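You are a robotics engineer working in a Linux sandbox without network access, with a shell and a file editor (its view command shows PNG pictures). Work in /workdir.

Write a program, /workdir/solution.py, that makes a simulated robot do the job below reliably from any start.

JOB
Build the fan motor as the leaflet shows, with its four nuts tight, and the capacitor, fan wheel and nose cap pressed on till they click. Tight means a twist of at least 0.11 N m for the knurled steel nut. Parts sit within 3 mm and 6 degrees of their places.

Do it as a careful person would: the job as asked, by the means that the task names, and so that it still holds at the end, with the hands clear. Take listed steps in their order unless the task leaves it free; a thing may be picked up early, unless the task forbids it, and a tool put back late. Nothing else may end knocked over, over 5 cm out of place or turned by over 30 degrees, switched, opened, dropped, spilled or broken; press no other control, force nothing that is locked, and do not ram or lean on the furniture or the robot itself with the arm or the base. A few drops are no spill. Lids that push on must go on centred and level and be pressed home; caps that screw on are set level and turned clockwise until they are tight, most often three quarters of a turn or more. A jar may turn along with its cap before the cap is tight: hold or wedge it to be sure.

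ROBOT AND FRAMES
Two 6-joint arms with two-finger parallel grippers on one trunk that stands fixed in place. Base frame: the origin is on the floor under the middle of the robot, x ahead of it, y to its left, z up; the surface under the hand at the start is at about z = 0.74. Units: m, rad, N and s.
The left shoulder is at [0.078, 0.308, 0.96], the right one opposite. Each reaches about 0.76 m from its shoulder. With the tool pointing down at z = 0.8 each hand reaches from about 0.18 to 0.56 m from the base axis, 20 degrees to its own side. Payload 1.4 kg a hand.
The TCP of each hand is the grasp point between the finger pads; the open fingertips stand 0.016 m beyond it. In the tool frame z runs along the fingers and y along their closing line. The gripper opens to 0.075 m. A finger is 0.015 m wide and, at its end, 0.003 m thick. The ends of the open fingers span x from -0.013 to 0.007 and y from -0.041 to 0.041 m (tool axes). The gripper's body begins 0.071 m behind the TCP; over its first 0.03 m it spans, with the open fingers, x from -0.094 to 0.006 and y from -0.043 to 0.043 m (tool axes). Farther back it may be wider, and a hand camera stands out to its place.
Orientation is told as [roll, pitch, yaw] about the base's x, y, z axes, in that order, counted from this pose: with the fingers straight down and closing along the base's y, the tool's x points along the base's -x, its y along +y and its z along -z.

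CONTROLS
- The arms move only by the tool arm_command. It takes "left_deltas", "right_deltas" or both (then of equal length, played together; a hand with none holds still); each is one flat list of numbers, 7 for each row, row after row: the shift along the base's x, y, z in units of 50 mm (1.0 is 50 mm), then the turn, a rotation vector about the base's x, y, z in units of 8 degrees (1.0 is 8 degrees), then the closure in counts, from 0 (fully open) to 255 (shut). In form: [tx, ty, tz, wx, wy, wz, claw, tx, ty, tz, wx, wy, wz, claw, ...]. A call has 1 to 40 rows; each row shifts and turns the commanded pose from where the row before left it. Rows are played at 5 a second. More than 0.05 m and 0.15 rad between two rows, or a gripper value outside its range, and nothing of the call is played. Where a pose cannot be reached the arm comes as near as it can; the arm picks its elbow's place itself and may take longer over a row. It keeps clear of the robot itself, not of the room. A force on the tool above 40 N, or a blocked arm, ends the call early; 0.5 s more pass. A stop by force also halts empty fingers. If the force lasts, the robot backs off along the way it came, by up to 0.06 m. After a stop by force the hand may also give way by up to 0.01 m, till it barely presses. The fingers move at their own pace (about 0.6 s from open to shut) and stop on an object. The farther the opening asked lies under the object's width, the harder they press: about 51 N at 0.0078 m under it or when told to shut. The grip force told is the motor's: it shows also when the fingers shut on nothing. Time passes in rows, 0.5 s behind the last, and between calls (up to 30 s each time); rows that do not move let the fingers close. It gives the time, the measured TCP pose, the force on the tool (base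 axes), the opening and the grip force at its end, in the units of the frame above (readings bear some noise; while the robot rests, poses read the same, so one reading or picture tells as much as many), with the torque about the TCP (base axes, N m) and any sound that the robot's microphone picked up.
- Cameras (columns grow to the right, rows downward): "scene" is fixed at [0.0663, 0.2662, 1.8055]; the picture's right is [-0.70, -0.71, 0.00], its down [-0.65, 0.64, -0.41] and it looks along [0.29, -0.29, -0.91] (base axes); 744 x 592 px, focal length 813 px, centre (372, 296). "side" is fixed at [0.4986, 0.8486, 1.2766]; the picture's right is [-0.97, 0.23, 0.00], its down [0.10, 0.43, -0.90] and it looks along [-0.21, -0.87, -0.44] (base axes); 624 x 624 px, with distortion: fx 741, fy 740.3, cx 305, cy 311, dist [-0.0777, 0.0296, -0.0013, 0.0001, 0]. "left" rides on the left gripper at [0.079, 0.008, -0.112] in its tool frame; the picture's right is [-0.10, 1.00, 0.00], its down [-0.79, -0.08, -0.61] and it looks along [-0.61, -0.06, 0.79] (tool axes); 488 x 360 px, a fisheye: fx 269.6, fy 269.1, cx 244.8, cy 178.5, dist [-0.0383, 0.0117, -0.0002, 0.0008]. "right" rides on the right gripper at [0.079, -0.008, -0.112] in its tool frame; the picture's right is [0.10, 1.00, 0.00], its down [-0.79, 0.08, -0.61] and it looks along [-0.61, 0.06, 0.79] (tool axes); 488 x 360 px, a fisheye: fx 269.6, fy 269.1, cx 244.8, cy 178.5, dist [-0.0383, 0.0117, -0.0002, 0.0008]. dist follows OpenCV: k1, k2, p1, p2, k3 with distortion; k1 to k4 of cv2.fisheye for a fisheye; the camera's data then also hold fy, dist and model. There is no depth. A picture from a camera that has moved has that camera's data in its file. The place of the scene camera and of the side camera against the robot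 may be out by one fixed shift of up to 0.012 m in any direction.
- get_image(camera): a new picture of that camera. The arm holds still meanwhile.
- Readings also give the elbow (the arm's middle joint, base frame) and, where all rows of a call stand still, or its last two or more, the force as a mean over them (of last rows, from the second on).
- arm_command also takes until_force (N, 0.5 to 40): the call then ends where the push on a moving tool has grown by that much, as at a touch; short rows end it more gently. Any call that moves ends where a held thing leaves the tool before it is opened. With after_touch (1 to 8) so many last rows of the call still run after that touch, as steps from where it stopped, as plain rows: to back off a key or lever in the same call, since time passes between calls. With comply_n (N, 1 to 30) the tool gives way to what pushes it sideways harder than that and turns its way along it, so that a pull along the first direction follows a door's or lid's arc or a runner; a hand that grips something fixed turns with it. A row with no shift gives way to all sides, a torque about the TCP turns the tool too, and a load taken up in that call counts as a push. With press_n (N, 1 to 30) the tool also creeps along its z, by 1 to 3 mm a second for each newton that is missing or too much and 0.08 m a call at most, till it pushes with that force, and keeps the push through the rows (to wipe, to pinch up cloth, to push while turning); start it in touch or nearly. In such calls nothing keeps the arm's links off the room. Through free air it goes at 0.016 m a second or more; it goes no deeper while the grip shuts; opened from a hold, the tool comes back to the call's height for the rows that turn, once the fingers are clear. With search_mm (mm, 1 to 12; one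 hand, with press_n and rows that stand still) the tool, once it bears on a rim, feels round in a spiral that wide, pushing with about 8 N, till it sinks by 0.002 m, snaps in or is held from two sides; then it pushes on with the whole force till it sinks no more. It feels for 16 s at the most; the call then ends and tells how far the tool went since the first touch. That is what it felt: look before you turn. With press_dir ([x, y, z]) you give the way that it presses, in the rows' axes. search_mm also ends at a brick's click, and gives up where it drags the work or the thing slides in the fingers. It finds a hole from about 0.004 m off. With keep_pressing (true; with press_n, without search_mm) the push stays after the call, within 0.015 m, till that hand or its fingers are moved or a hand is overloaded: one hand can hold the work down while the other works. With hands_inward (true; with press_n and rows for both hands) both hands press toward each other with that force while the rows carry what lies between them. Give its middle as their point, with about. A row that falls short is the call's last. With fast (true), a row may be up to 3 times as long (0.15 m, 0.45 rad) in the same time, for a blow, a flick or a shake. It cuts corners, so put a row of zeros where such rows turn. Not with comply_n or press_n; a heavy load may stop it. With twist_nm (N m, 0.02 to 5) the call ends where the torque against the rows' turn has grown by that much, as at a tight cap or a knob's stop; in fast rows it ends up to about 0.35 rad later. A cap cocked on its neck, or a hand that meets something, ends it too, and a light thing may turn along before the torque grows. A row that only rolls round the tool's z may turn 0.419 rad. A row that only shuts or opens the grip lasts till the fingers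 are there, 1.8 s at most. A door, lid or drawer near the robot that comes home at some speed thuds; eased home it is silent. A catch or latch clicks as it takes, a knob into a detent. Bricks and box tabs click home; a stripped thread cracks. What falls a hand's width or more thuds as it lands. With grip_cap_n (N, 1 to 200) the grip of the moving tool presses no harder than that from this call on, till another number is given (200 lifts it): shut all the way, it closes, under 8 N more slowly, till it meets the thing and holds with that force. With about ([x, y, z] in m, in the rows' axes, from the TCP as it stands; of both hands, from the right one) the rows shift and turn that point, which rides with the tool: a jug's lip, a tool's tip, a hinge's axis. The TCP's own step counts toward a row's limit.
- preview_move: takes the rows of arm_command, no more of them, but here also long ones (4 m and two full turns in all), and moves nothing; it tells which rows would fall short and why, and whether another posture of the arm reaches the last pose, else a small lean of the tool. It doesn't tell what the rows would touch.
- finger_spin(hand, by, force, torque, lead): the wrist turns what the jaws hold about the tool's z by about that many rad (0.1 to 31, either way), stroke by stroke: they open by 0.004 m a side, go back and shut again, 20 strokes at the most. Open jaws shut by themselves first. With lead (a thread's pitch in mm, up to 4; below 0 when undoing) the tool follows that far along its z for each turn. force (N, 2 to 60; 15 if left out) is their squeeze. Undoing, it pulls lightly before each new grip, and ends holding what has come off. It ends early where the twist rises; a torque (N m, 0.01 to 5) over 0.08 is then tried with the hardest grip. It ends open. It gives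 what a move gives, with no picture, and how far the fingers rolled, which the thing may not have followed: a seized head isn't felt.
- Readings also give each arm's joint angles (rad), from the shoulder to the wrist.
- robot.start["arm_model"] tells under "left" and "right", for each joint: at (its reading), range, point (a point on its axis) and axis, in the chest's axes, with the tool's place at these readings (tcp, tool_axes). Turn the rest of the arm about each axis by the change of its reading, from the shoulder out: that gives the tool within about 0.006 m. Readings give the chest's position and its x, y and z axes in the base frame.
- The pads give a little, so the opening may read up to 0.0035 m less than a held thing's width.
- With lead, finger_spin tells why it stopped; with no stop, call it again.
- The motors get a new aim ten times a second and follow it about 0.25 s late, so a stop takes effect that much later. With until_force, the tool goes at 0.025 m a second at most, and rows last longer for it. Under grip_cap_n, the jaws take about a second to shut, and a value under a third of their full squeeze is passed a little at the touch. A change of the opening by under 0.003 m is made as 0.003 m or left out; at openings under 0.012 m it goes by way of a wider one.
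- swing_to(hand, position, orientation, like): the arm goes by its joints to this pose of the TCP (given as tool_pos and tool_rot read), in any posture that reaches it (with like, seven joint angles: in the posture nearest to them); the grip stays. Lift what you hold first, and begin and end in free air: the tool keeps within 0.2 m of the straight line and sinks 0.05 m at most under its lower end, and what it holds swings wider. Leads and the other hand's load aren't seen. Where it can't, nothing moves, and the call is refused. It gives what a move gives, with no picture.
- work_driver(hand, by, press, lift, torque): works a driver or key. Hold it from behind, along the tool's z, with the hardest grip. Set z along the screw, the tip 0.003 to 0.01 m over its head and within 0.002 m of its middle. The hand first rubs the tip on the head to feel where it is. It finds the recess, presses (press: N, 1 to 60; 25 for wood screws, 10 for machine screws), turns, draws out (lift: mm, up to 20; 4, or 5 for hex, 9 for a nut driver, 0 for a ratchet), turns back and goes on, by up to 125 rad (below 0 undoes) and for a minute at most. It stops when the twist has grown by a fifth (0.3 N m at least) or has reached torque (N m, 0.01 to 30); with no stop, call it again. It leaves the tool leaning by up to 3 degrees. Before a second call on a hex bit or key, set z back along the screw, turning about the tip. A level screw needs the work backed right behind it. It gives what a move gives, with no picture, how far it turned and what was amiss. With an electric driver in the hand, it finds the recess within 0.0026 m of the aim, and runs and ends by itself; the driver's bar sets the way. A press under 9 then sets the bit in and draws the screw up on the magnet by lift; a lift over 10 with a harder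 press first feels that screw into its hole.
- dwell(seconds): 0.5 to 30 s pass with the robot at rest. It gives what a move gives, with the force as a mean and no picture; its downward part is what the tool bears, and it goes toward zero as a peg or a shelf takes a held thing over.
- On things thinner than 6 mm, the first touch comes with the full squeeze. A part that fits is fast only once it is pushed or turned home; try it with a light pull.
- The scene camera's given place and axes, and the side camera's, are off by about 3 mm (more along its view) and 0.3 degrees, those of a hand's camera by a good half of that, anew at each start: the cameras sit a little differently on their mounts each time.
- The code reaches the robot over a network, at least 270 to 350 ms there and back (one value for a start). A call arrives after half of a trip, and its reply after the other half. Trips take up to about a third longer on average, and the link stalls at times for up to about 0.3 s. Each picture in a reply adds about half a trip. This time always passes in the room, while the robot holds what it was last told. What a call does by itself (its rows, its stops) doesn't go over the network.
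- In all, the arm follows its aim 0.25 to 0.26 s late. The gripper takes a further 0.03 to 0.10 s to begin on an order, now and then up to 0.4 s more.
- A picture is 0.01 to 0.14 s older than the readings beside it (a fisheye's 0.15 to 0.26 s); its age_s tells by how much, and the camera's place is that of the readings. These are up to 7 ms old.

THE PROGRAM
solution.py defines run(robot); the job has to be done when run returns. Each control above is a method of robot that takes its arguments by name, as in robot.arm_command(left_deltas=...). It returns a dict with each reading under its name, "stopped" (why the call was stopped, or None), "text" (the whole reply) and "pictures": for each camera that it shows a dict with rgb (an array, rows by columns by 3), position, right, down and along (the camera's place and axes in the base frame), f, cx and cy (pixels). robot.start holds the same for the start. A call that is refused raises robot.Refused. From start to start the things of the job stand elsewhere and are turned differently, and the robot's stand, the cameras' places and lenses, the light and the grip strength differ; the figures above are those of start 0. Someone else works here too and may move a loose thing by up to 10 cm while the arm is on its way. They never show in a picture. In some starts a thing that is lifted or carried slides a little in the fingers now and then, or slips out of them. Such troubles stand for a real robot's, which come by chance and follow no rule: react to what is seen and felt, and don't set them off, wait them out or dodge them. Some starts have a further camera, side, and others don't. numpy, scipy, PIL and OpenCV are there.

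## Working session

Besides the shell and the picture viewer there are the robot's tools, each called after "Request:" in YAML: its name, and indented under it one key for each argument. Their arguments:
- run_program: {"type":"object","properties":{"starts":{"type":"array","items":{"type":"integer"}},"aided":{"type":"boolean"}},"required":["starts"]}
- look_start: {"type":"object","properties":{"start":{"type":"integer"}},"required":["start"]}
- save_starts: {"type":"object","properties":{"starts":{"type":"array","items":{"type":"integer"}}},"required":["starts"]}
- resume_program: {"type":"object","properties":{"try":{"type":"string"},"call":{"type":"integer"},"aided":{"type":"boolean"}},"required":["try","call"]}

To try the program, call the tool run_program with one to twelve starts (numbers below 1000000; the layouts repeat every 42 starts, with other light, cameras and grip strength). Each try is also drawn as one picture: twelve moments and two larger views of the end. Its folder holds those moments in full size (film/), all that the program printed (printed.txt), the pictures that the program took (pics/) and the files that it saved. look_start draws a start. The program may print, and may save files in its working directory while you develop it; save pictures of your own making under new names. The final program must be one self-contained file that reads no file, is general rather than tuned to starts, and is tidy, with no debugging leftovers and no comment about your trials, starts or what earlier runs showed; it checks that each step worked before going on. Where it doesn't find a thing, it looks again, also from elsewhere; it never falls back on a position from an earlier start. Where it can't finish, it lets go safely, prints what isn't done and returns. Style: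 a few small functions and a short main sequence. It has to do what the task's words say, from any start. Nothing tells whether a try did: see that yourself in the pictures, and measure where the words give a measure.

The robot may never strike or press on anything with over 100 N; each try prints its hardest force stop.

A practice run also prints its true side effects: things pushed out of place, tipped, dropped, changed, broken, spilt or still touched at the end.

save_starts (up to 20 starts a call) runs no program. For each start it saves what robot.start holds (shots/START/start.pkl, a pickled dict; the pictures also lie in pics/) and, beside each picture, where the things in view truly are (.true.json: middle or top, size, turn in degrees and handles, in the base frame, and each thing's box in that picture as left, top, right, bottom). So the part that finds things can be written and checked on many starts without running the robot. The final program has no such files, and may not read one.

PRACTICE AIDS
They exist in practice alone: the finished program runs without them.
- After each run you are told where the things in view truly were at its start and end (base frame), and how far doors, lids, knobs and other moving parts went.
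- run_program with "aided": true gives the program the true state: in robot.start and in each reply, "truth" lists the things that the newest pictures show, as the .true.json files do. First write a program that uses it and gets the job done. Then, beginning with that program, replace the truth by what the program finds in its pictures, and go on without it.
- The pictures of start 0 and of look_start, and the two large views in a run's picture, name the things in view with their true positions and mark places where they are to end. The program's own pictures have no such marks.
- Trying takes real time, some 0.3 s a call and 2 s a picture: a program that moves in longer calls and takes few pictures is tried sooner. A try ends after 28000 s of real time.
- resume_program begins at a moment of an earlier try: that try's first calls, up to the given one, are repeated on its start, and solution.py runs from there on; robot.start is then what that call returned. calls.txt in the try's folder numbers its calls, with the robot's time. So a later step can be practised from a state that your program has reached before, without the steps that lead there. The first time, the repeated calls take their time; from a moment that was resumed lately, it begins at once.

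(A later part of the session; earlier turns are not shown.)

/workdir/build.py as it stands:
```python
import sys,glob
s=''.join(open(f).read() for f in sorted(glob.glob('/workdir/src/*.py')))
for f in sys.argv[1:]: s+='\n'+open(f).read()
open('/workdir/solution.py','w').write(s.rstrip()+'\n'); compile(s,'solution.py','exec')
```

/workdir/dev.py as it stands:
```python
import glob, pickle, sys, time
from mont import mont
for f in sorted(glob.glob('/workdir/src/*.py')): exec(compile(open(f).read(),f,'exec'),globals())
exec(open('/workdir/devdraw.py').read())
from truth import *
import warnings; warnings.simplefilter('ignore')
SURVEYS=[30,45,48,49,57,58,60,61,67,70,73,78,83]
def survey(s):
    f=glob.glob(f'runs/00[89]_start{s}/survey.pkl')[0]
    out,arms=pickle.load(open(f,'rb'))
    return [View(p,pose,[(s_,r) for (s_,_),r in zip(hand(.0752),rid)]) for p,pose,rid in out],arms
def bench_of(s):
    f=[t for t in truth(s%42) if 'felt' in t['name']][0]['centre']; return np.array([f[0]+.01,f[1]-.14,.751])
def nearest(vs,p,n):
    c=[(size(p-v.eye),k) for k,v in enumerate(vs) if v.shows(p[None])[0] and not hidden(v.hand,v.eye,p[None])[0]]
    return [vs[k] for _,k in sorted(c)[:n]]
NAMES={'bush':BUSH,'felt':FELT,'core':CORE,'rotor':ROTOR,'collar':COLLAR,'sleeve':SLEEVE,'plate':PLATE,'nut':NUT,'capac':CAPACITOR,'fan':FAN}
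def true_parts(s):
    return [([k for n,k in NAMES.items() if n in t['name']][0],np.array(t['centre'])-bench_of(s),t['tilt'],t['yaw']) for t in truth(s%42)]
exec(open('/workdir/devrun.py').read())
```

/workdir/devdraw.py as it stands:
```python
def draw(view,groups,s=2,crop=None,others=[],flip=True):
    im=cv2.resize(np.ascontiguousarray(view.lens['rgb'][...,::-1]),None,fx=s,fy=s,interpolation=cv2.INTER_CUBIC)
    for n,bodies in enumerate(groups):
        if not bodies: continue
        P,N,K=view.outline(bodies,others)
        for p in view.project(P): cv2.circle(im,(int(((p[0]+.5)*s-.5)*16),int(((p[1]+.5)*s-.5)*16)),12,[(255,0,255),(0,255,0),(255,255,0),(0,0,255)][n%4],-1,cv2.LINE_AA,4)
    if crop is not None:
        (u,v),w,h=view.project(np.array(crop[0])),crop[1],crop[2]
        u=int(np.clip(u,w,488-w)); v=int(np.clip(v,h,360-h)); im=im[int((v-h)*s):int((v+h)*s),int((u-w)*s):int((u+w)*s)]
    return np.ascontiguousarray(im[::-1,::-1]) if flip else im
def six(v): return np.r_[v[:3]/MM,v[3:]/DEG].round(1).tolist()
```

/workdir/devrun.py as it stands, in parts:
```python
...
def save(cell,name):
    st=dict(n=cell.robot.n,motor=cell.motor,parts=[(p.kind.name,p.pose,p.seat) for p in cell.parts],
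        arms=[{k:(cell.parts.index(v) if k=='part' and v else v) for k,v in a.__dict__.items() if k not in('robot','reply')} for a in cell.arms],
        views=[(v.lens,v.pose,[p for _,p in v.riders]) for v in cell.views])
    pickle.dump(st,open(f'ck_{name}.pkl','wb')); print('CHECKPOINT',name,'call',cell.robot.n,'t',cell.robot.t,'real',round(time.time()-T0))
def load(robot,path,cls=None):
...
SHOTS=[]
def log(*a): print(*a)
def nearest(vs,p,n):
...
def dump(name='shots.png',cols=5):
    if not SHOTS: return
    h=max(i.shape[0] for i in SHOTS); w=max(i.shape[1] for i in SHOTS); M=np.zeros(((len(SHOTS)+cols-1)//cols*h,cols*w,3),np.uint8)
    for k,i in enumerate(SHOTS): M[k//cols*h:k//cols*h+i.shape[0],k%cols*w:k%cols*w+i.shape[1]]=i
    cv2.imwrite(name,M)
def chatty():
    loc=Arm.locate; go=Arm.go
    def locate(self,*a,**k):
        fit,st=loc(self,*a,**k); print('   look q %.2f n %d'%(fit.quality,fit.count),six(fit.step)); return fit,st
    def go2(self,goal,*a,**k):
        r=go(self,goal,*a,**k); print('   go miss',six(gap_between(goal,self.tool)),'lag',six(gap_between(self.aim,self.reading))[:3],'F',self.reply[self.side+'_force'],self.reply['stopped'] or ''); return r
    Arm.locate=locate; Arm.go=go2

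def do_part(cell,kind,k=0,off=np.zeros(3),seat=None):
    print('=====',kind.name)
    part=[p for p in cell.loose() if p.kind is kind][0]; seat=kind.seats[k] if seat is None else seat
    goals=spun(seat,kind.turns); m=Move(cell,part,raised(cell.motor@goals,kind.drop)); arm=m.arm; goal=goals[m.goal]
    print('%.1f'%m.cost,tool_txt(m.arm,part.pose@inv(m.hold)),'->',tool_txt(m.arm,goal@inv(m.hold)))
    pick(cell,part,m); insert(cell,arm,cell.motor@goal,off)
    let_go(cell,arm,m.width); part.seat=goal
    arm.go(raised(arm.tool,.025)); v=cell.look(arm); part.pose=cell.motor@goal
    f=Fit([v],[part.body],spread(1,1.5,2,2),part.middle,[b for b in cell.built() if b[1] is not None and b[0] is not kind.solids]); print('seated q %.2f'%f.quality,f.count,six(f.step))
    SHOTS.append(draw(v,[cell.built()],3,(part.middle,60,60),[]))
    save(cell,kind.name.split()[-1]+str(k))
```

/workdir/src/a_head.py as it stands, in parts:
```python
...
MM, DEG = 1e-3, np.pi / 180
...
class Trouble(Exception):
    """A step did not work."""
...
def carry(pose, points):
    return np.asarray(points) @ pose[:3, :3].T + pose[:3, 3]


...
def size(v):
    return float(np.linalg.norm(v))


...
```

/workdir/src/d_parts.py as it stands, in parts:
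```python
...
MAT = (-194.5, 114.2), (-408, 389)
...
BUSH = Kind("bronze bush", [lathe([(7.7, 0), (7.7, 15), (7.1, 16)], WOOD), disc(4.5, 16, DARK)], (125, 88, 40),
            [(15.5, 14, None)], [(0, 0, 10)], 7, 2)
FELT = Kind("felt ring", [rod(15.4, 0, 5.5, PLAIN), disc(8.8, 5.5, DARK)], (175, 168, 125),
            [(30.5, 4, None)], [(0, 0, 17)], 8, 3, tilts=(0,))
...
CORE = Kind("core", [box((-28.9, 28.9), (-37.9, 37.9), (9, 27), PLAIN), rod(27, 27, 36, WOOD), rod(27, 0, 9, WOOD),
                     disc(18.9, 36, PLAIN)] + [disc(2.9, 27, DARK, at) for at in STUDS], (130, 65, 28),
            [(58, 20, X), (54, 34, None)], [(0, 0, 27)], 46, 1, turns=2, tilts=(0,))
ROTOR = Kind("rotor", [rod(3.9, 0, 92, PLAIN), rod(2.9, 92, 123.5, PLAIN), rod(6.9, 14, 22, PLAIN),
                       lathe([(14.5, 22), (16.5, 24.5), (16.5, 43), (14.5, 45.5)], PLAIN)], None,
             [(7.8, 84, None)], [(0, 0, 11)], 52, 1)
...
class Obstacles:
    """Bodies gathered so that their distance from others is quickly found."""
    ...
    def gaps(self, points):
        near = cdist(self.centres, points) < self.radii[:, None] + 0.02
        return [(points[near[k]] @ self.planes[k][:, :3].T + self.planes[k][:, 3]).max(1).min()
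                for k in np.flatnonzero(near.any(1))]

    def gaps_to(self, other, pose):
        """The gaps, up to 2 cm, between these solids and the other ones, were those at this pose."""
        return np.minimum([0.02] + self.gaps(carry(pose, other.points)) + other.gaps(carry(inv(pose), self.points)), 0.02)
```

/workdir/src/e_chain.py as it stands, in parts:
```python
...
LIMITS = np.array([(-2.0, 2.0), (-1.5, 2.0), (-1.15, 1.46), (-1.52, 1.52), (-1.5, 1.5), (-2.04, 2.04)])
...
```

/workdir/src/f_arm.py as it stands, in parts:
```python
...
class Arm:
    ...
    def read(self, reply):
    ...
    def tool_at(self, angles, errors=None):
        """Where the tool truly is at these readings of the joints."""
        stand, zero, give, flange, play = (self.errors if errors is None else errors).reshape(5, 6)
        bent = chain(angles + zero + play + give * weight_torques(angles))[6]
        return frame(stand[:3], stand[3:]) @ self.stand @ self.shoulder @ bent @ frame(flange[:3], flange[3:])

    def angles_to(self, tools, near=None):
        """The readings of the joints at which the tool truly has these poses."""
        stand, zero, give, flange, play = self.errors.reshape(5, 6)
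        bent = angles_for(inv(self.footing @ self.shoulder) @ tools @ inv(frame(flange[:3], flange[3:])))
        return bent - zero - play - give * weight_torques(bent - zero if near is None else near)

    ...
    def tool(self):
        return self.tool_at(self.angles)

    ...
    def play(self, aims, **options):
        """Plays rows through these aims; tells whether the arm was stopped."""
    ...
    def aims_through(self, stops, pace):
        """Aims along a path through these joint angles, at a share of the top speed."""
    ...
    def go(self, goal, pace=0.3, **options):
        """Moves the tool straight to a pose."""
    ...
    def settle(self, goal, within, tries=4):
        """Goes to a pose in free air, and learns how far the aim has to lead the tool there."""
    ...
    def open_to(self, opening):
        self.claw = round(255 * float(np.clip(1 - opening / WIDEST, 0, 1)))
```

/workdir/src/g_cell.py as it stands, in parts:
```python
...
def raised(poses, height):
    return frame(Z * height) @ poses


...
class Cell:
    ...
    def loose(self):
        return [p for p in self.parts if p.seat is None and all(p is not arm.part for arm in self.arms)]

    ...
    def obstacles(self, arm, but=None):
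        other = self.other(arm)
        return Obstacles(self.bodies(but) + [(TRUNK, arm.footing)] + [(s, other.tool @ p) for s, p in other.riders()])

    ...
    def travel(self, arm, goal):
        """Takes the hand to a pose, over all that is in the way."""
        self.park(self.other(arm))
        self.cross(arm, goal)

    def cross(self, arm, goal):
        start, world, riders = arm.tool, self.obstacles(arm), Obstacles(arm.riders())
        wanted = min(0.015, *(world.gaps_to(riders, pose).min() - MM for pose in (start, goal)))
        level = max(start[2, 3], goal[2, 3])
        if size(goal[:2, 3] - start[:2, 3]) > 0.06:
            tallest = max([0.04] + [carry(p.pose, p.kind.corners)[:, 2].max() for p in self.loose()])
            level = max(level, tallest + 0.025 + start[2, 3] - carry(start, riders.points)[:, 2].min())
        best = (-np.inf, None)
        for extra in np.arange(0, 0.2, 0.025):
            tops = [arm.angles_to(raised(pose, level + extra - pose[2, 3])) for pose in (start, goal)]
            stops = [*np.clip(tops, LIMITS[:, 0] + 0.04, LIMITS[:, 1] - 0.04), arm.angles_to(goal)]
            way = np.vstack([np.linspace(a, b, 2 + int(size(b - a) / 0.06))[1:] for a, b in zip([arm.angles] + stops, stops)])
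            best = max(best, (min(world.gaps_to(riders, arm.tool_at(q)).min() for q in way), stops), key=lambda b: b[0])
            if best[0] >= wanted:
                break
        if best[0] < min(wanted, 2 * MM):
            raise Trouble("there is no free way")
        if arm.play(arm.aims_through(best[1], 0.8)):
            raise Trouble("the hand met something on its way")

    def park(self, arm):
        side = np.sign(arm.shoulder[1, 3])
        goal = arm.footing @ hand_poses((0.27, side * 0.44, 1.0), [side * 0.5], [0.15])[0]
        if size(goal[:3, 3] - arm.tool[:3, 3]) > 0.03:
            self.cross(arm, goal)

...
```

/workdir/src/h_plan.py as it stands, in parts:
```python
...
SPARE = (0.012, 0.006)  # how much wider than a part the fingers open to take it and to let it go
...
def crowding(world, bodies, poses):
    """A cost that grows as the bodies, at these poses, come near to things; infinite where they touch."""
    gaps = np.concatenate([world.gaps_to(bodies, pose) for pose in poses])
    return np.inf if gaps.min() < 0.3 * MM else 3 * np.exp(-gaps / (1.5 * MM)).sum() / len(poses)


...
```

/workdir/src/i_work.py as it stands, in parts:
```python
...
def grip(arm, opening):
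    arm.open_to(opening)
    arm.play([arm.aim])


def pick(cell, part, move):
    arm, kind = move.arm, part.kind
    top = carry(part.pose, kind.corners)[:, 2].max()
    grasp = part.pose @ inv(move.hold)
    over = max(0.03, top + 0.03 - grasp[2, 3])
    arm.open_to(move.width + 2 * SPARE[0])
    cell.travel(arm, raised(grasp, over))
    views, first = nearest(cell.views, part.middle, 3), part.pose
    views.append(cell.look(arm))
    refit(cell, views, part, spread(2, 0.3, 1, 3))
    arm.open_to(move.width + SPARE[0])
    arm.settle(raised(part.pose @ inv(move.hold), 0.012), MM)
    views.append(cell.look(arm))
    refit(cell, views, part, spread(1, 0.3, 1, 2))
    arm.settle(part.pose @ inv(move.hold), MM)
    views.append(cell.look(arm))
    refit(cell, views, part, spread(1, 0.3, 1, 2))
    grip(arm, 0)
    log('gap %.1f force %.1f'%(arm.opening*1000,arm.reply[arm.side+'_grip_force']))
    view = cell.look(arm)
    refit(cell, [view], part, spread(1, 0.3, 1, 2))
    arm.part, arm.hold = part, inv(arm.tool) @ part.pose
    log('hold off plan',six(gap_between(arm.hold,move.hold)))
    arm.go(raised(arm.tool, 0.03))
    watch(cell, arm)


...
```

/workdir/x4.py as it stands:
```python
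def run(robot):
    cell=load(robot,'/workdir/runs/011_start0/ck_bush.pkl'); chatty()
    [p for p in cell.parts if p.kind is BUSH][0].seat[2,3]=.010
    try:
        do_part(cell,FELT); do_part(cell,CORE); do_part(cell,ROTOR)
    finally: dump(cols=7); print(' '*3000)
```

Request:
resume_program:
  try: "runs/011_start0"
  call: 79

```text
start 0: the program crashed; ended at 179 s after 11 calls; force stops 0; side effects: fan felt is still touched; picture: runs/014_start0/film.png
truly, at the start (base frame, m): bronze bush middle [0.39, 0.113, 0.759], turned -14.0 degrees; oil felt ring middle [0.429, 0.13, 0.762], turned -90.0 degrees; wound motor core middle [0.461, 0.219, 0.769], turned -161.0 degrees; motor rotor middle [0.268, 0.05, 0.813], turned -2.0 degrees; red shaft collar middle [0.534, 0.065, 0.757], turned -142.0 degrees; black stud sleeve middle [0.376, 0.287, 0.76], turned 177.0 degrees; black stud sleeve middle [0.388, 0.188, 0.76], turned 121.0 degrees; black stud sleeve middle [0.528, 0.22, 0.76], turned -109.0 degrees; black stud sleeve middle [0.345, -0.114, 0.76], turned 4.0 degrees; bearing plate middle [0.499, -0.18, 0.769], turned -90.0 degrees; knurled steel nut middle [0.439, -0.163, 0.758], turned -180.0 degrees; knurled steel nut middle [0.338, -0.192, 0.758], turned -153.0 degrees; knurled steel nut middle [0.339, -0.277, 0.758], turned -167.0 degrees; knurled steel nut middle [0.345, -0.323, 0.758], turned 122.0 degrees; black run capacitor middle [0.262, -0.001, 0.758], turned -169.0 degrees; teal fan wheel middle [0.455, -0.332, 0.77], turned 81.0 degrees
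truly, at the end (base frame, m): bronze bush middle [0.42, -0.003, 0.775], turned -32.0 degrees; oil felt ring middle [0.415, 0.127, 0.764], turned -91.0 degrees; wound motor core middle [0.445, 0.217, 0.769], turned -160.0 degrees; motor rotor middle [0.256, 0.044, 0.813], turned -1.0 degrees; red shaft collar middle [0.521, 0.065, 0.757], turned -141.0 degrees; black stud sleeve middle [0.358, 0.283, 0.76], turned 179.0 degrees; black stud sleeve middle [0.372, 0.184, 0.76], turned 122.0 degrees; black stud sleeve middle [0.511, 0.22, 0.76], turned -108.0 degrees; black stud sleeve middle [0.336, -0.119, 0.76], turned 5.0 degrees; bearing plate middle [0.492, -0.181, 0.769], turned -89.0 degrees; knurled steel nut middle [0.432, -0.165, 0.758], turned -178.0 degrees; knurled steel nut middle [0.331, -0.197, 0.758], turned -152.0 degrees; knurled steel nut middle [0.334, -0.282, 0.758], turned -166.0 degrees; knurled steel nut middle [0.341, -0.327, 0.758], turned 123.0 degrees; black run capacitor middle [0.25, -0.008, 0.758], turned -158.0 degrees; teal fan wheel middle [0.452, -0.334, 0.77], turned 82.0 degrees
                                                                                                                                                                                                                                                                                                                                                                                                                                                                                                                                                                                                                                                                                                                                                                                                                                                                                                                                                                                                                                                                                                                                                                                                                                                                                                                 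                                                                                                                                                                                                                                                                                                                                               
Traceback (most recent call last):
  File "solution.py", line 1054, in run
    do_part(cell,FELT); do_part(cell,CORE); do_part(cell,ROTOR)
    ~~~~~~~^^^^^^^^^^^
  File "solution.py", line 1043, in do_part
    pick(cell,part,m); insert(cell,arm,cell.motor@goal,off)
                       ~~~~~~^^^^^^^^^^^^^^^^^^^^^^^^^^^^^^
  File "solution.py", line 952, in insert
    cell.travel(arm, above(kind.depth + 0.015))
    ~~~~~~~~~~~^^^^^^^^^^^^^^^^^^^^^^^^^^^^^^^^
  File "solution.py", line 760, in travel
    self.cross(arm, goal)
    ~~~~~~~~~~^^^^^^^^^^^
  File "solution.py", line 778, in cross
    raise Trouble("there is no free way")
<run_path>.Trouble: there is no free way
```

```bash
cd /workdir && grep -v '^ *$' runs/014_start0/printed.txt | head -n 24 | cut -c1-200; ls runs/014_start0/film
```

```text
===== felt ring
4.7 left head -135 lean -29 q [-0.8, 0.7, 0.3, 0.4, 0.5, 1.6] -> left head 44 lean -29 q [-0.4, 1.3, -0.8, 1.2, -0.5, -1.2]
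   look q 0.39 n 594 [-0.5, 0.2, -0.9, -0.3, -0.1, -0.1]
refit felt ring q 0.69 n 237 [-0.3, 0.1, 0.2, 0.0, 0.0, -0.0]
   go miss [1.8, -0.3, 0.1, 0.5, 0.0, -0.0] lag [1.7, -0.2, 0.0] F [-0.3, -0.3, 2.1] 
   go miss [-0.1, 0.5, 0.3, 0.1, -0.1, -0.1] lag [0.7, 0.3, 0.3] F [-2.7, 4.6, 2.7] 
   look q 0.37 n 609 [-0.3, 0.4, 0.3, -0.0, -0.1, 0.1]
refit felt ring q 0.71 n 323 [-0.1, 0.0, 0.2, 0.0, 0.1, -0.0]
   go miss [-0.1, -0.5, -0.4, -0.0, -0.1, -0.2] lag [0.7, -0.5, -0.1] F [-0.1, 0.2, 2.0] 
   look q 0.35 n 619 [0.2, 0.6, 0.2, -0.1, -0.1, 0.1]
refit felt ring q 0.72 n 416 [0.1, 0.1, 0.1, 0.0, 0.1, 0.1]
gap 23.6 force 51.2
   look q 0.34 n 647 [0.2, 0.8, 0.1, -0.0, -0.1, 0.1]
refit felt ring q 0.38 n 68 [0.8, -0.2, -0.1, 0.0, -0.0, 0.1]
hold off plan [0.4, 0.7, 0.0, 0.2, -0.2, -0.4]
   go miss [12.3, 4.1, 24.1, 3.4, -5.4, 0.2] lag [13.3, 5.1, 24.3] F [4.8, 0.2, -23.8] 
   look q 0.12 n 772 [2.3, -0.3, 1.6, -0.2, -0.5, 0.2]
refit felt ring q 0.38 n 69 [0.2, -0.2, -0.2, 0.0, -0.0, 0.0]
Traceback (most recent call last):
  File "solution.py", line 1054, in run
00_132s.png
01_132s.png
02_167s.png
03_167s.png
04_167s.png
05_167s.png
06_178s.png
07_178s.png
08_178s.png
09_178s.png
10_179s.png
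11_179s.png
```

View /workdir/runs/014_start0/film.png

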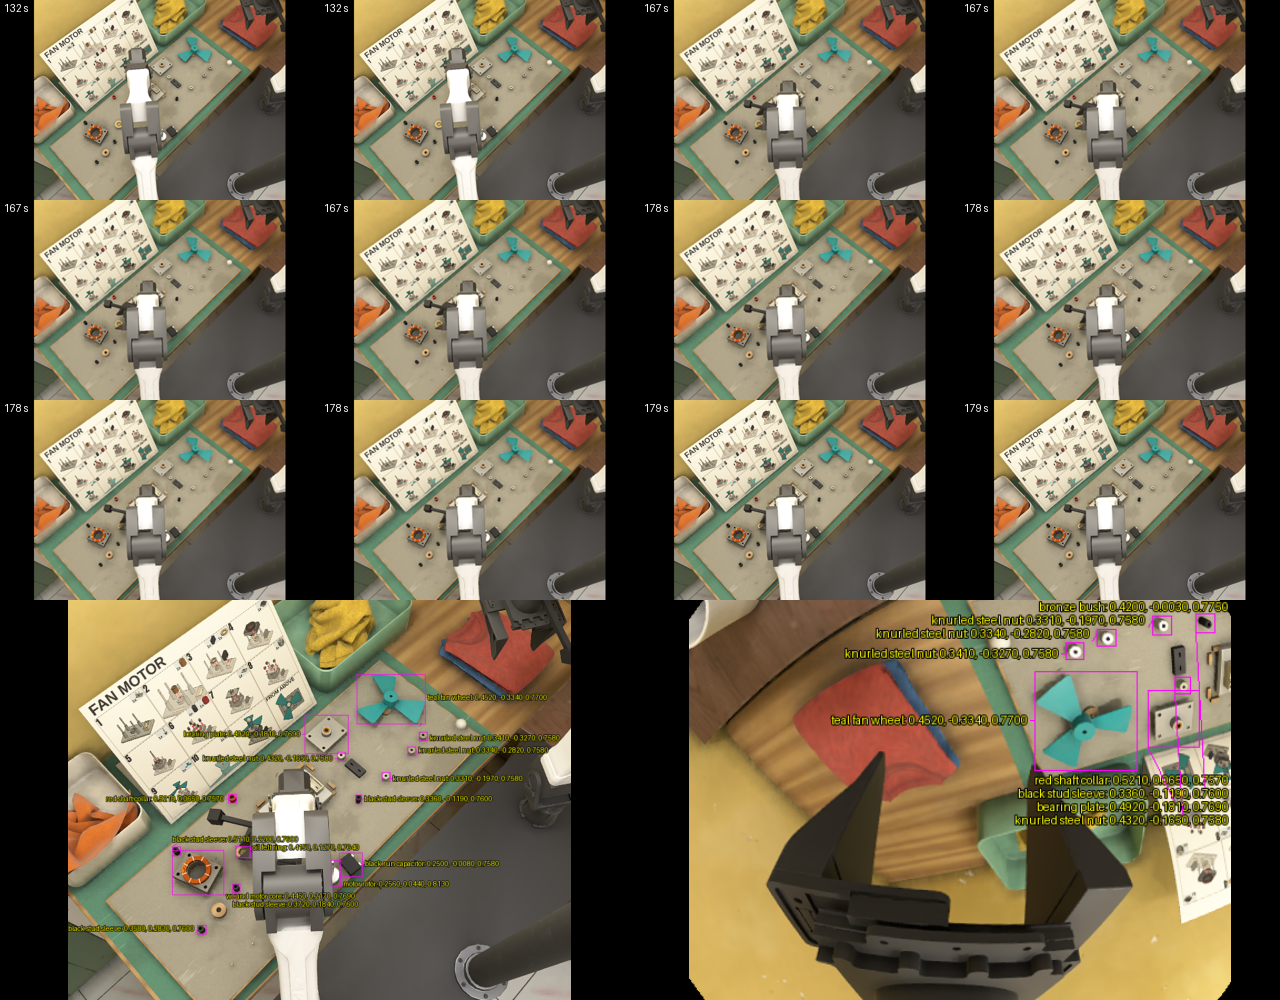

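```bash
cd /workdir
python3 - <<'E'
s=open('src/h_plan.py').read()
s=s.replace("3 * np.exp(-gaps / (1.5 * MM)).sum() / len(poses)","3 * np.exp(-gaps / (1.5 * MM)).sum() / len(poses) + np.exp(-gaps.min() / (5 * MM))")
open('src/h_plan.py','w').write(s)
s=open('src/i_work.py').read()
s=s.replace("    grip(arm, 0)\n","    grip(arm, move.width - 3.5 * MM if kind is FELT else 0)\n")
s=s.replace("    arm.go(raised(arm.tool, 0.03))\n","""    low = arm.tool
    arm.go(raised(low, 0.012))
    if arm.tool[2, 3] < low[2, 3] + 0.004:
        raise Trouble("the %s does not come up" % kind.name)
    arm.settle(raised(low, 0.025), 2 * MM)
""")
open('src/i_work.py','w').write(s)
s=open('devrun.py').read()
s+='''
def quiet_end():
    import sys; sys.stdout.flush()
    print('.\\n'*1200)
'''
open('devrun.py','w').write(s)
E
sed -i "s/; print(' '\*3000)//" x4.py
python3 build.py devdraw.py devrun.py x4.py
```

```text
(no output)
```

Request:
resume_program:
  try: "runs/011_start0"
  call: 79

```text
start 0: the program crashed; ended at 182 s after 14 calls; force stops 0; side effects: fan felt is still touched; picture: runs/015_start0/film.png
truly, at the start (base frame, m): bronze bush middle [0.39, 0.113, 0.759], turned -14.0 degrees; oil felt ring middle [0.429, 0.13, 0.762], turned -90.0 degrees; wound motor core middle [0.461, 0.219, 0.769], turned -161.0 degrees; motor rotor middle [0.268, 0.05, 0.813], turned -2.0 degrees; red shaft collar middle [0.534, 0.065, 0.757], turned -142.0 degrees; black stud sleeve middle [0.376, 0.287, 0.76], turned 177.0 degrees; black stud sleeve middle [0.388, 0.188, 0.76], turned 121.0 degrees; black stud sleeve middle [0.528, 0.22, 0.76], turned -109.0 degrees; black stud sleeve middle [0.345, -0.114, 0.76], turned 4.0 degrees; bearing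 plate middle [0.499, -0.18, 0.769], turned -90.0 degrees; knurled steel nut middle [0.439, -0.163, 0.758], turned -180.0 degrees; knurled steel nut middle [0.338, -0.192, 0.758], turned -153.0 degrees; knurled steel nut middle [0.339, -0.277, 0.758], turned -167.0 degrees; knurled steel nut middle [0.345, -0.323, 0.758], turned 122.0 degrees; black run capacitor middle [0.262, -0.001, 0.758], turned -169.0 degrees; teal fan wheel middle [0.455, -0.332, 0.77], turned 81.0 degrees
truly, at the end (base frame, m): bronze bush middle [0.431, 0.0, 0.775], turned -34.0 degrees; oil felt ring middle [0.429, 0.13, 0.786], turned -90.0 degrees; wound motor core middle [0.461, 0.219, 0.769], turned -161.0 degrees; motor rotor middle [0.268, 0.05, 0.813], turned -2.0 degrees; red shaft collar middle [0.534, 0.065, 0.757], turned -142.0 degrees; black stud sleeve middle [0.376, 0.287, 0.76], turned 177.0 degrees; black stud sleeve middle [0.388, 0.188, 0.76], turned 121.0 degrees; black stud sleeve middle [0.528, 0.22, 0.76], turned -109.0 degrees; black stud sleeve middle [0.345, -0.114, 0.76], turned 4.0 degrees; bearing plate middle [0.499, -0.18, 0.769], turned -90.0 degrees; knurled steel nut middle [0.439, -0.163, 0.758], turned -180.0 degrees; knurled steel nut middle [0.338, -0.192, 0.758], turned -153.0 degrees; knurled steel nut middle [0.339, -0.277, 0.758], turned -167.0 degrees; knurled steel nut middle [0.345, -0.323, 0.758], turned 122.0 degrees; black run capacitor middle [0.262, -0.001, 0.758], turned -170.0 degrees; teal fan wheel middle [0.455, -0.332, 0.77], turned 81.0 degrees
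===== felt ring
5.5 left head -135 lean -29 q [-0.8, 0.7, 0.3, 0.4, 0.5, 1.6] -> left head 44 lean -29 q [-0.4, 1.3, -0.8, 1.2, -0.5, -1.2]
   look q 0.39 n 598 [-0.4, 0.2, -0.9, -0.3, -0.1, -0.1]
refit felt ring q 0.69 n 237 [-0.4, 0.1, 0.2, 0.0, 0.1, -0.0]
   go miss [1.5, -0.6, 0.7, 0.4, -0.0, -0.1] lag [1.5, -0.5, 0.6] F [-3.2, 2.7, 2.3] 
   go miss [1.1, -0.7, 0.6, 0.3, 0.1, -0.1] lag [1.8, -0.9, 0.9] F [-1.7, 2.1, 1.7] 
   go miss [-1.2, 1.1, -0.2, 0.1, -0.1, -0.1] lag [0.1, 0.4, 0.4] F [-2.5, 2.4, 1.9] 
   go miss [-0.0, 0.3, 0.3, -0.1, -0.2, -0.1] lag [0.7, 0.2, 0.9] F [-1.5, 1.2, 1.2] 
   look q 0.37 n 616 [-0.3, 0.4, 0.2, -0.1, -0.1, 0.1]
refit felt ring q 0.71 n 323 [-0.1, 0.1, 0.2, 0.0, 0.1, -0.1]
   go miss [0.7, -0.0, -0.0, -0.1, -0.2, -0.1] lag [1.5, -0.0, 0.8] F [0.2, 0.3, 1.7] 
   look q 0.34 n 628 [-0.2, -0.2, 0.3, -0.1, -0.1, 0.0]
refit felt ring q 0.72 n 416 [-0.0, -0.0, 0.1, -0.0, 0.1, 0.1]
gap 27.6 force 5.1
   look q 0.34 n 646 [0.3, 0.8, 0.3, -0.1, -0.1, 0.1]
refit felt ring q 0.55 n 78 [-0.4, 0.4, -0.1, -0.1, -0.1, 0.0]
hold off plan [0.1, -0.2, -0.9, -0.1, -0.3, -0.6]
   go miss [-0.5, 0.9, 0.2, -0.2, 0.1, 0.2] lag [0.7, 0.8, 1.0] F [3.2, -3.7, -3.0] 
   go miss [-0.8, 0.6, -0.1, -0.3, 0.0, 0.2] lag [0.3, 0.5, 0.7] F [0.4, 0.3, -3.3] 
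   look q 0.37 n 681 [0.1, 0.2, 0.7, -0.1, -0.0, 0.1]
refit felt ring q 0.44 n 78 [-0.1, 0.4, -0.2, -0.3, -0.0, 0.1]
Traceback (most recent call last):
  File "solution.py", line 1062, in run
    do_part(cell,FELT); do_part(cell,CORE); do_part(cell,ROTOR)
    ~~~~~~~^^^^^^^^^^^
  File "solution.py", line 1047, in do_part
    pick(cell,part,m); insert(cell,arm,cell.motor@goal,off)
                       ~~~~~~^^^^^^^^^^^^^^^^^^^^^^^^^^^^^^
  File "solution.py", line 956, in insert
    cell.travel(arm, above(kind.depth + 0.015))
    ~~~~~~~~~~~^^^^^^^^^^^^^^^^^^^^^^^^^^^^^^^^
  File "solution.py", line 760, in travel
    self.cross(arm, goal)
    ~~~~~~~~~~^^^^^^^^^^^
  File "solution.py", line 778, in cross
    raise Trouble("there is no free way")
<run_path>.Trouble: there is no free way
```

```bash
cd /workdir && python3 - <<'E'
s=open('src/g_cell.py').read()
a=s.index("    def cross("); b=s.index("    def park(")
s=s[:a]+'''    def cross(self, arm, goal):
        start, world, riders = arm.tool, self.obstacles(arm), Obstacles(arm.riders())
        ends = [world.gaps_to(riders, pose).min() for pose in (start, goal)]
        wanted = min(0.015, min(ends) - MM)
        level = max(start[2, 3], goal[2, 3])
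        if size(goal[:2, 3] - start[:2, 3]) > 0.06:
            tallest = max([0.04] + [carry(p.pose, p.kind.corners)[:, 2].max() for p in self.loose()])
            level = max(level, tallest + 0.025 + start[2, 3] - carry(start, riders.points)[:, 2].min())
        best = (-np.inf, None)
        for top in level + np.arange(0, 0.2, 0.025):
            up, down = ([arm.angles_to(raised(pose, h)) for h in np.linspace(0, top - pose[2, 3], 2 + int((top - pose[2, 3]) / 0.04))]
                        for pose in (start, goal))
            stops = np.clip(up[1:] + down[::-1], LIMITS[:, 0] + 0.02, LIMITS[:, 1] - 0.02)
            way = np.vstack([np.linspace(a, b, 2 + int(size(b - a) / 0.06))[1:] for a, b in zip([arm.angles, *stops], stops)])
            best = max(best, (min(world.gaps_to(riders, arm.tool_at(q)).min() for q in way), stops), key=lambda b: b[0])
            if best[0] >= wanted:
                break
        log('   cross ends',np.round(np.array(ends)*1000,1),'way %.1f top %.3f'%(best[0]*1000,top))
        if best[0] < min(wanted, 2 * MM) or ends[1] < 0:
            raise Trouble("there is no free way")
        if arm.play(arm.aims_through(best[1], 0.6)):
            raise Trouble("the hand met something on its way")

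'''+s[b:]
open('src/g_cell.py','w').write(s)
s=open('src/i_work.py').read()
s=s.replace('''    arm.open_to(move.width + 2 * SPARE[0])
    cell.travel(arm, raised(grasp, over))
''','''    grip(arm, min(arm.opening, move.width + SPARE[0]))
    cell.travel(arm, raised(grasp, over))
    grip(arm, move.width + SPARE[0])
''').replace("    arm.open_to(move.width + SPARE[0])\n    arm.settle","    arm.settle")
open('src/i_work.py','w').write(s)
s=open('devrun.py').read()
s+='''
def guard(cell,f,cols=7):
    import traceback
    try: f()
    except Exception as e: print('FAILED',traceback.format_exc()[-500:]); save(cell,'fail')
    dump(cols=cols)
    import sys; sys.stdout.flush()
'''
s=s.replace("def log(*a): print(*a)","LOG=open('log.txt','w') if 'dev' not in globals() else None\ndef log(*a): print(*a,file=LOG,flush=True)")
s=s.replace("print('   look q","log('   look q").replace("print('   go miss","log('   go miss").replace("print('=====',kind.name)","print('=====',kind.name); log('=====',kind.name)")
open('devrun.py','w').write(s)
s=open('dev.py').read()
open('dev.py','w').write("dev=True\n"+s)
E
cat > x4.py <<'E'
def run(robot):
    cell=load(robot,'/workdir/runs/011_start0/ck_bush.pkl'); chatty()
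    [p for p in cell.parts if p.kind is BUSH][0].seat[2,3]=.010
    guard(cell,lambda:[do_part(cell,k) for k in (FELT,CORE,ROTOR)])
E
python3 build.py devdraw.py devrun.py x4.py
```

```text
(no output)
```

Request:
resume_program:
  try: "runs/011_start0"
  call: 79

```text
start 0: the program ran to its end; ended at 320 s after 98 calls; force stops 0; side effects: none; picture: runs/016_start0/film.png
truly, at the start (base frame, m): bronze bush middle [0.39, 0.113, 0.759], turned -14.0 degrees; oil felt ring middle [0.429, 0.13, 0.762], turned -90.0 degrees; wound motor core middle [0.461, 0.219, 0.769], turned -161.0 degrees; motor rotor middle [0.268, 0.05, 0.813], turned -2.0 degrees; red shaft collar middle [0.534, 0.065, 0.757], turned -142.0 degrees; black stud sleeve middle [0.376, 0.287, 0.76], turned 177.0 degrees; black stud sleeve middle [0.388, 0.188, 0.76], turned 121.0 degrees; black stud sleeve middle [0.528, 0.22, 0.76], turned -109.0 degrees; black stud sleeve middle [0.345, -0.114, 0.76], turned 4.0 degrees; bearing plate middle [0.499, -0.18, 0.769], turned -90.0 degrees; knurled steel nut middle [0.439, -0.163, 0.758], turned -180.0 degrees; knurled steel nut middle [0.338, -0.192, 0.758], turned -153.0 degrees; knurled steel nut middle [0.339, -0.277, 0.758], turned -167.0 degrees; knurled steel nut middle [0.345, -0.323, 0.758], turned 122.0 degrees; black run capacitor middle [0.262, -0.001, 0.758], turned -169.0 degrees; teal fan wheel middle [0.455, -0.332, 0.77], turned 81.0 degrees
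truly, at the end (base frame, m): bronze bush middle [0.439, -0.01, 0.769], turned -30.0 degrees; oil felt ring middle [0.438, -0.01, 0.772], turned 90.0 degrees; wound motor core middle [0.439, -0.01, 0.796], turned 90.0 degrees; motor rotor middle [0.439, -0.01, 0.825], turned 13.0 degrees; red shaft collar middle [0.534, 0.065, 0.757], turned -142.0 degrees; black stud sleeve middle [0.376, 0.287, 0.76], turned 177.0 degrees; black stud sleeve middle [0.388, 0.188, 0.76], turned 121.0 degrees; black stud sleeve middle [0.528, 0.22, 0.76], turned -109.0 degrees; black stud sleeve middle [0.345, -0.114, 0.76], turned 4.0 degrees; bearing plate middle [0.499, -0.18, 0.769], turned -90.0 degrees; knurled steel nut middle [0.439, -0.163, 0.758], turned -180.0 degrees; knurled steel nut middle [0.338, -0.192, 0.758], turned -153.0 degrees; knurled steel nut middle [0.339, -0.277, 0.758], turned -167.0 degrees; knurled steel nut middle [0.345, -0.323, 0.758], turned 122.0 degrees; black run capacitor middle [0.262, -0.001, 0.758], turned -135.0 degrees; teal fan wheel middle [0.455, -0.332, 0.77], turned 81.0 degrees
===== felt ring
5.5 left head -135 lean -29 q [-0.8, 0.7, 0.3, 0.4, 0.5, 1.6] -> left head 44 lean -29 q [-0.4, 1.3, -0.8, 1.2, -0.5, -1.2]
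seated q 0.66 80 [-0.4, -0.5, 1.8, 0.2, -0.5, -0.1]
CHECKPOINT ring0 call 113 t 216.5 real 123
===== core
1.6 left head 18 lean 20 q [-0.2, 0.6, 0.3, 0.3, 0.1, -0.5] -> left head -90 lean 20 q [-0.7, 0.8, -0.2, 0.7, -0.3, 0.9]
seated q 0.65 344 [-0.1, 0.1, 0.1, -0.0, 0.2, 0.0]
CHECKPOINT core0 call 145 t 269.4 real 180
===== rotor
1.5 left head -60 lean 19 q [-0.9, 0.1, 0.6, 0.4, -0.1, 0.1] -> left head -44 lean 20 q [-0.7, 0.7, -0.2, 0.7, -0.1, 0.1]
seated q 0.60 81 [-0.0, 0.3, 0.7, -0.0, 0.0, 0.0]
CHECKPOINT rotor0 call 177 t 319.7 real 239
```

```bash
cd /workdir && grep -v 'look q' runs/016_start0/log.txt | cut -c1-330 | sed -n '14,200p' | grep -v refit
```

```text
   go miss [-1.5, 0.6, -0.8, 0.0, 0.0, -0.0] lag [0.0, -0.6, 1.1] F [2.2, -1.6, -4.1] 
   go miss [-1.3, 0.7, -0.3, 0.1, 0.1, -0.0] lag [0.3, -0.3, 1.5] F [0.7, -0.1, -2.4] 
   cross ends [20.   5.9] way 5.6 top 0.190
   go miss [-0.4, 0.8, -5.0, -0.1, 0.2, 0.5] lag [0.6, 0.2, -3.4] F [-1.2, -0.4, 1.4] 
   go miss [-0.6, -0.1, 1.3, -0.1, 0.0, 0.0] lag [-0.1, 0.1, -1.6] F [4.7, -2.0, -0.5] 
   go miss [0.2, -0.8, 2.8, -0.2, -0.2, -0.1] lag [0.4, -0.7, 0.5] F [6.4, -2.9, -0.7] 
   go miss [-1.5, 0.6, 0.1, 0.0, 0.2, 0.0] lag [-1.1, -0.1, 0.2] F [4.9, -3.0, -0.2] 
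   go miss [-1.2, 0.8, -0.2, 0.0, 0.5, 0.2] lag [-1.5, 0.5, 0.0] F [-4.3, 0.5, 0.2] 
   go miss [1.3, -0.6, 1.8, -0.1, -0.2, -0.1] lag [0.4, -0.5, 2.0] F [9.4, -3.9, -3.0] 
   go miss [-0.9, 0.4, -1.6, 0.3, 0.4, -0.1] lag [-0.7, -0.1, 0.0] F [-8.9, 2.3, 1.1] 
   go miss [-1.7, 0.5, -1.1, 0.1, 0.1, -0.1] lag [-1.8, 0.1, -0.2] F [3.6, -1.2, 0.2] 
part off [0.4, -0.2, 10.6, 0.0, -0.1, -0.0]
   go miss [1.6, -0.2, -0.4, -0.1, -0.1, 0.1] lag [0.0, -0.1, -0.4] F [-9.1, 2.9, 1.4] 
height -4.5844982059779635
   go miss [1.4, -0.1, -0.5, -0.1, -0.1, 0.1] lag [-0.3, 0.1, -0.6] F [-6.6, 3.1, 1.4] 
part off [-0.2, 0.0, 4.2, 0.2, -0.1, -0.1]
   go miss [-0.6, 0.4, 3.0, -0.0, -0.2, 0.1] lag [-0.5, 0.3, 3.1] F [-5.0, 1.8, -0.4] 
===== core
   cross ends [ 4.7 10.6] way 6.9 top 0.165
   go miss [1.0, -0.2, -0.4, 0.3, -0.6, -0.3] lag [0.2, 0.2, -0.7] F [0.3, -1.0, 1.6] 
   go miss [-0.9, 1.0, -0.9, 0.2, -0.3, -0.2] lag [-0.4, 1.2, -1.1] F [0.8, -1.0, 1.3] 
   go miss [1.4, 0.9, 1.3, 0.1, -0.5, 0.1] lag [1.4, 1.4, 0.8] F [4.4, -0.5, -0.4] 
   go miss [0.3, 0.3, 0.8, -0.0, 0.1, 0.1] lag [1.5, 1.5, 1.3] F [0.6, 0.4, -1.2] 
   go miss [-1.6, -0.6, -2.1, -0.1, 0.3, -0.1] lag [-0.4, 0.8, -1.3] F [-0.4, -0.2, 2.0] 
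   go miss [-0.3, -0.1, -0.1, -0.1, 0.2, 0.1] lag [-0.4, 0.7, -1.1] F [2.2, -0.6, 1.0] 
gap 57.6 force 51.0
hold off plan [0.8, -0.1, -0.2, 0.2, 0.2, 0.0]
   go miss [5.3, -1.2, 7.1, -0.3, -1.3, -0.1] lag [4.9, -0.3, 6.5] F [-1.1, 0.2, -8.4] 
   go miss [5.4, -1.9, 6.9, -0.4, -1.4, -0.2] lag [5.1, -1.1, 6.2] F [-3.0, 0.3, -7.1] 
   go miss [0.8, -0.1, 0.7, 0.1, -0.4, 0.1] lag [5.4, -1.0, 6.0] F [3.6, -0.7, -6.2] 
   cross ends [20.   7.6] way 7.6 top 0.181
   go miss [-1.9, -2.3, -0.7, -1.7, 0.8, -0.2] lag [3.4, -3.4, 5.4] F [4.1, -3.5, -4.9] 
   go miss [-0.7, -0.6, 1.3, -0.2, 0.2, -0.0] lag [2.6, -3.9, 6.4] F [-0.9, 2.0, -6.3] 
   go miss [-0.8, -0.6, 0.9, -0.2, 0.2, -0.0] lag [2.3, -4.0, 6.6] F [2.5, -1.9, -6.7] 
   go miss [-0.3, -0.2, 0.1, 0.3, 0.1, 0.1] lag [2.5, -3.8, 6.3] F [-4.9, 2.3, -6.3] 
part off [0.5, -0.1, 48.2, -0.4, -0.1, -0.1]
   go miss [1.1, -0.9, -1.4, 0.3, 0.0, 0.3] lag [3.6, -4.7, 4.8] F [2.7, -2.0, -4.2] 
height -3.623641733688828
   go miss [0.3, -0.1, -2.8, 0.4, 0.2, 0.3] lag [2.9, -4.1, 3.4] F [-0.1, 0.3, -3.8] 
part off [-0.3, 0.1, 3.5, -0.5, -0.1, -0.1]
   go miss [-3.2, 5.3, 0.1, 1.1, 0.7, 0.1] lag [-3.2, 5.3, -0.2] F [0.4, 0.2, -2.1] 
===== rotor
   cross ends [ 9.8 12.6] way 12.5 top 0.166
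   go miss [-1.5, 4.3, -3.0, 0.4, 1.1, 0.1] lag [-2.2, 4.9, -3.7] F [0.6, 0.1, 2.7] 
   go miss [-1.3, 1.0, -0.1, 0.3, 0.3, -0.2] lag [-3.0, 4.8, -2.9] F [1.2, -2.6, -1.8] 
   go miss [-1.1, 0.7, -0.6, 0.1, 0.2, -0.2] lag [-3.3, 5.1, -3.4] F [-1.6, -0.7, -0.4] 
   go miss [-0.3, -0.3, 0.3, 0.0, 0.0, -0.1] lag [-2.9, 4.5, -2.7] F [-0.6, 0.6, 0.3] 
   go miss [0.6, -1.5, -1.2, -0.2, -0.1, -0.2] lag [-2.2, 3.3, -4.1] F [-0.8, 0.7, 2.0] 
   go miss [0.2, 0.2, 0.9, 0.1, -0.2, 0.1] lag [-2.0, 3.5, -3.0] F [-0.1, -1.5, 0.4] 
gap 7.2 force 50.8
hold off plan [-0.3, -0.1, -0.6, -0.2, 0.1, -0.5]
   go miss [1.1, -0.5, 2.5, -0.3, -0.2, -0.0] lag [-1.0, 3.1, -1.0] F [1.4, -1.7, -4.9] 
   go miss [0.5, -1.1, 3.2, -0.4, -0.3, -0.1] lag [-1.7, 2.4, -0.2] F [-1.3, 1.4, -5.5] 
   go miss [-0.1, 0.3, 0.2, 0.1, -0.1, 0.2] lag [-1.8, 2.7, -0.4] F [-1.4, 1.4, -4.3] 
   cross ends [20. 15.] way 15.0 top 0.173
   go miss [0.3, 0.2, -0.1, -0.4, -0.5, 0.4] lag [-1.5, 2.7, -0.5] F [4.7, -3.2, 0.2] 
   go miss [0.7, -0.5, 1.8, -0.4, -0.4, 0.2] lag [-0.9, 2.2, 1.5] F [4.0, -2.2, -1.5] 
   go miss [0.5, 0.4, 1.6, -0.0, -0.1, -0.0] lag [-0.7, 2.8, 2.0] F [6.8, -4.8, -0.2] 
   go miss [0.3, -0.1, 0.7, -0.1, 0.1, 0.0] lag [-0.6, 2.5, 1.9] F [3.1, -2.8, -2.4] 
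part off [0.2, 0.4, 52.6, 0.1, 0.1, 0.0]
   go miss [0.5, 0.5, -1.2, -0.1, -0.1, 0.0] lag [-0.2, 3.1, 0.4] F [5.2, -3.1, -1.0] 
height -3.8549731293573757
   go miss [0.7, 0.7, -3.6, 0.3, 0.4, -0.0] lag [-0.2, 3.3, -2.0] F [2.9, -1.3, 0.8] 
part off [0.5, -0.9, 5.6, 0.4, 0.4, 0.0]
   go miss [-3.2, 1.8, 3.1, 0.2, 0.2, 0.0] lag [-3.6, 1.9, 2.8] F [-2.3, 1.3, -1.4] 
```

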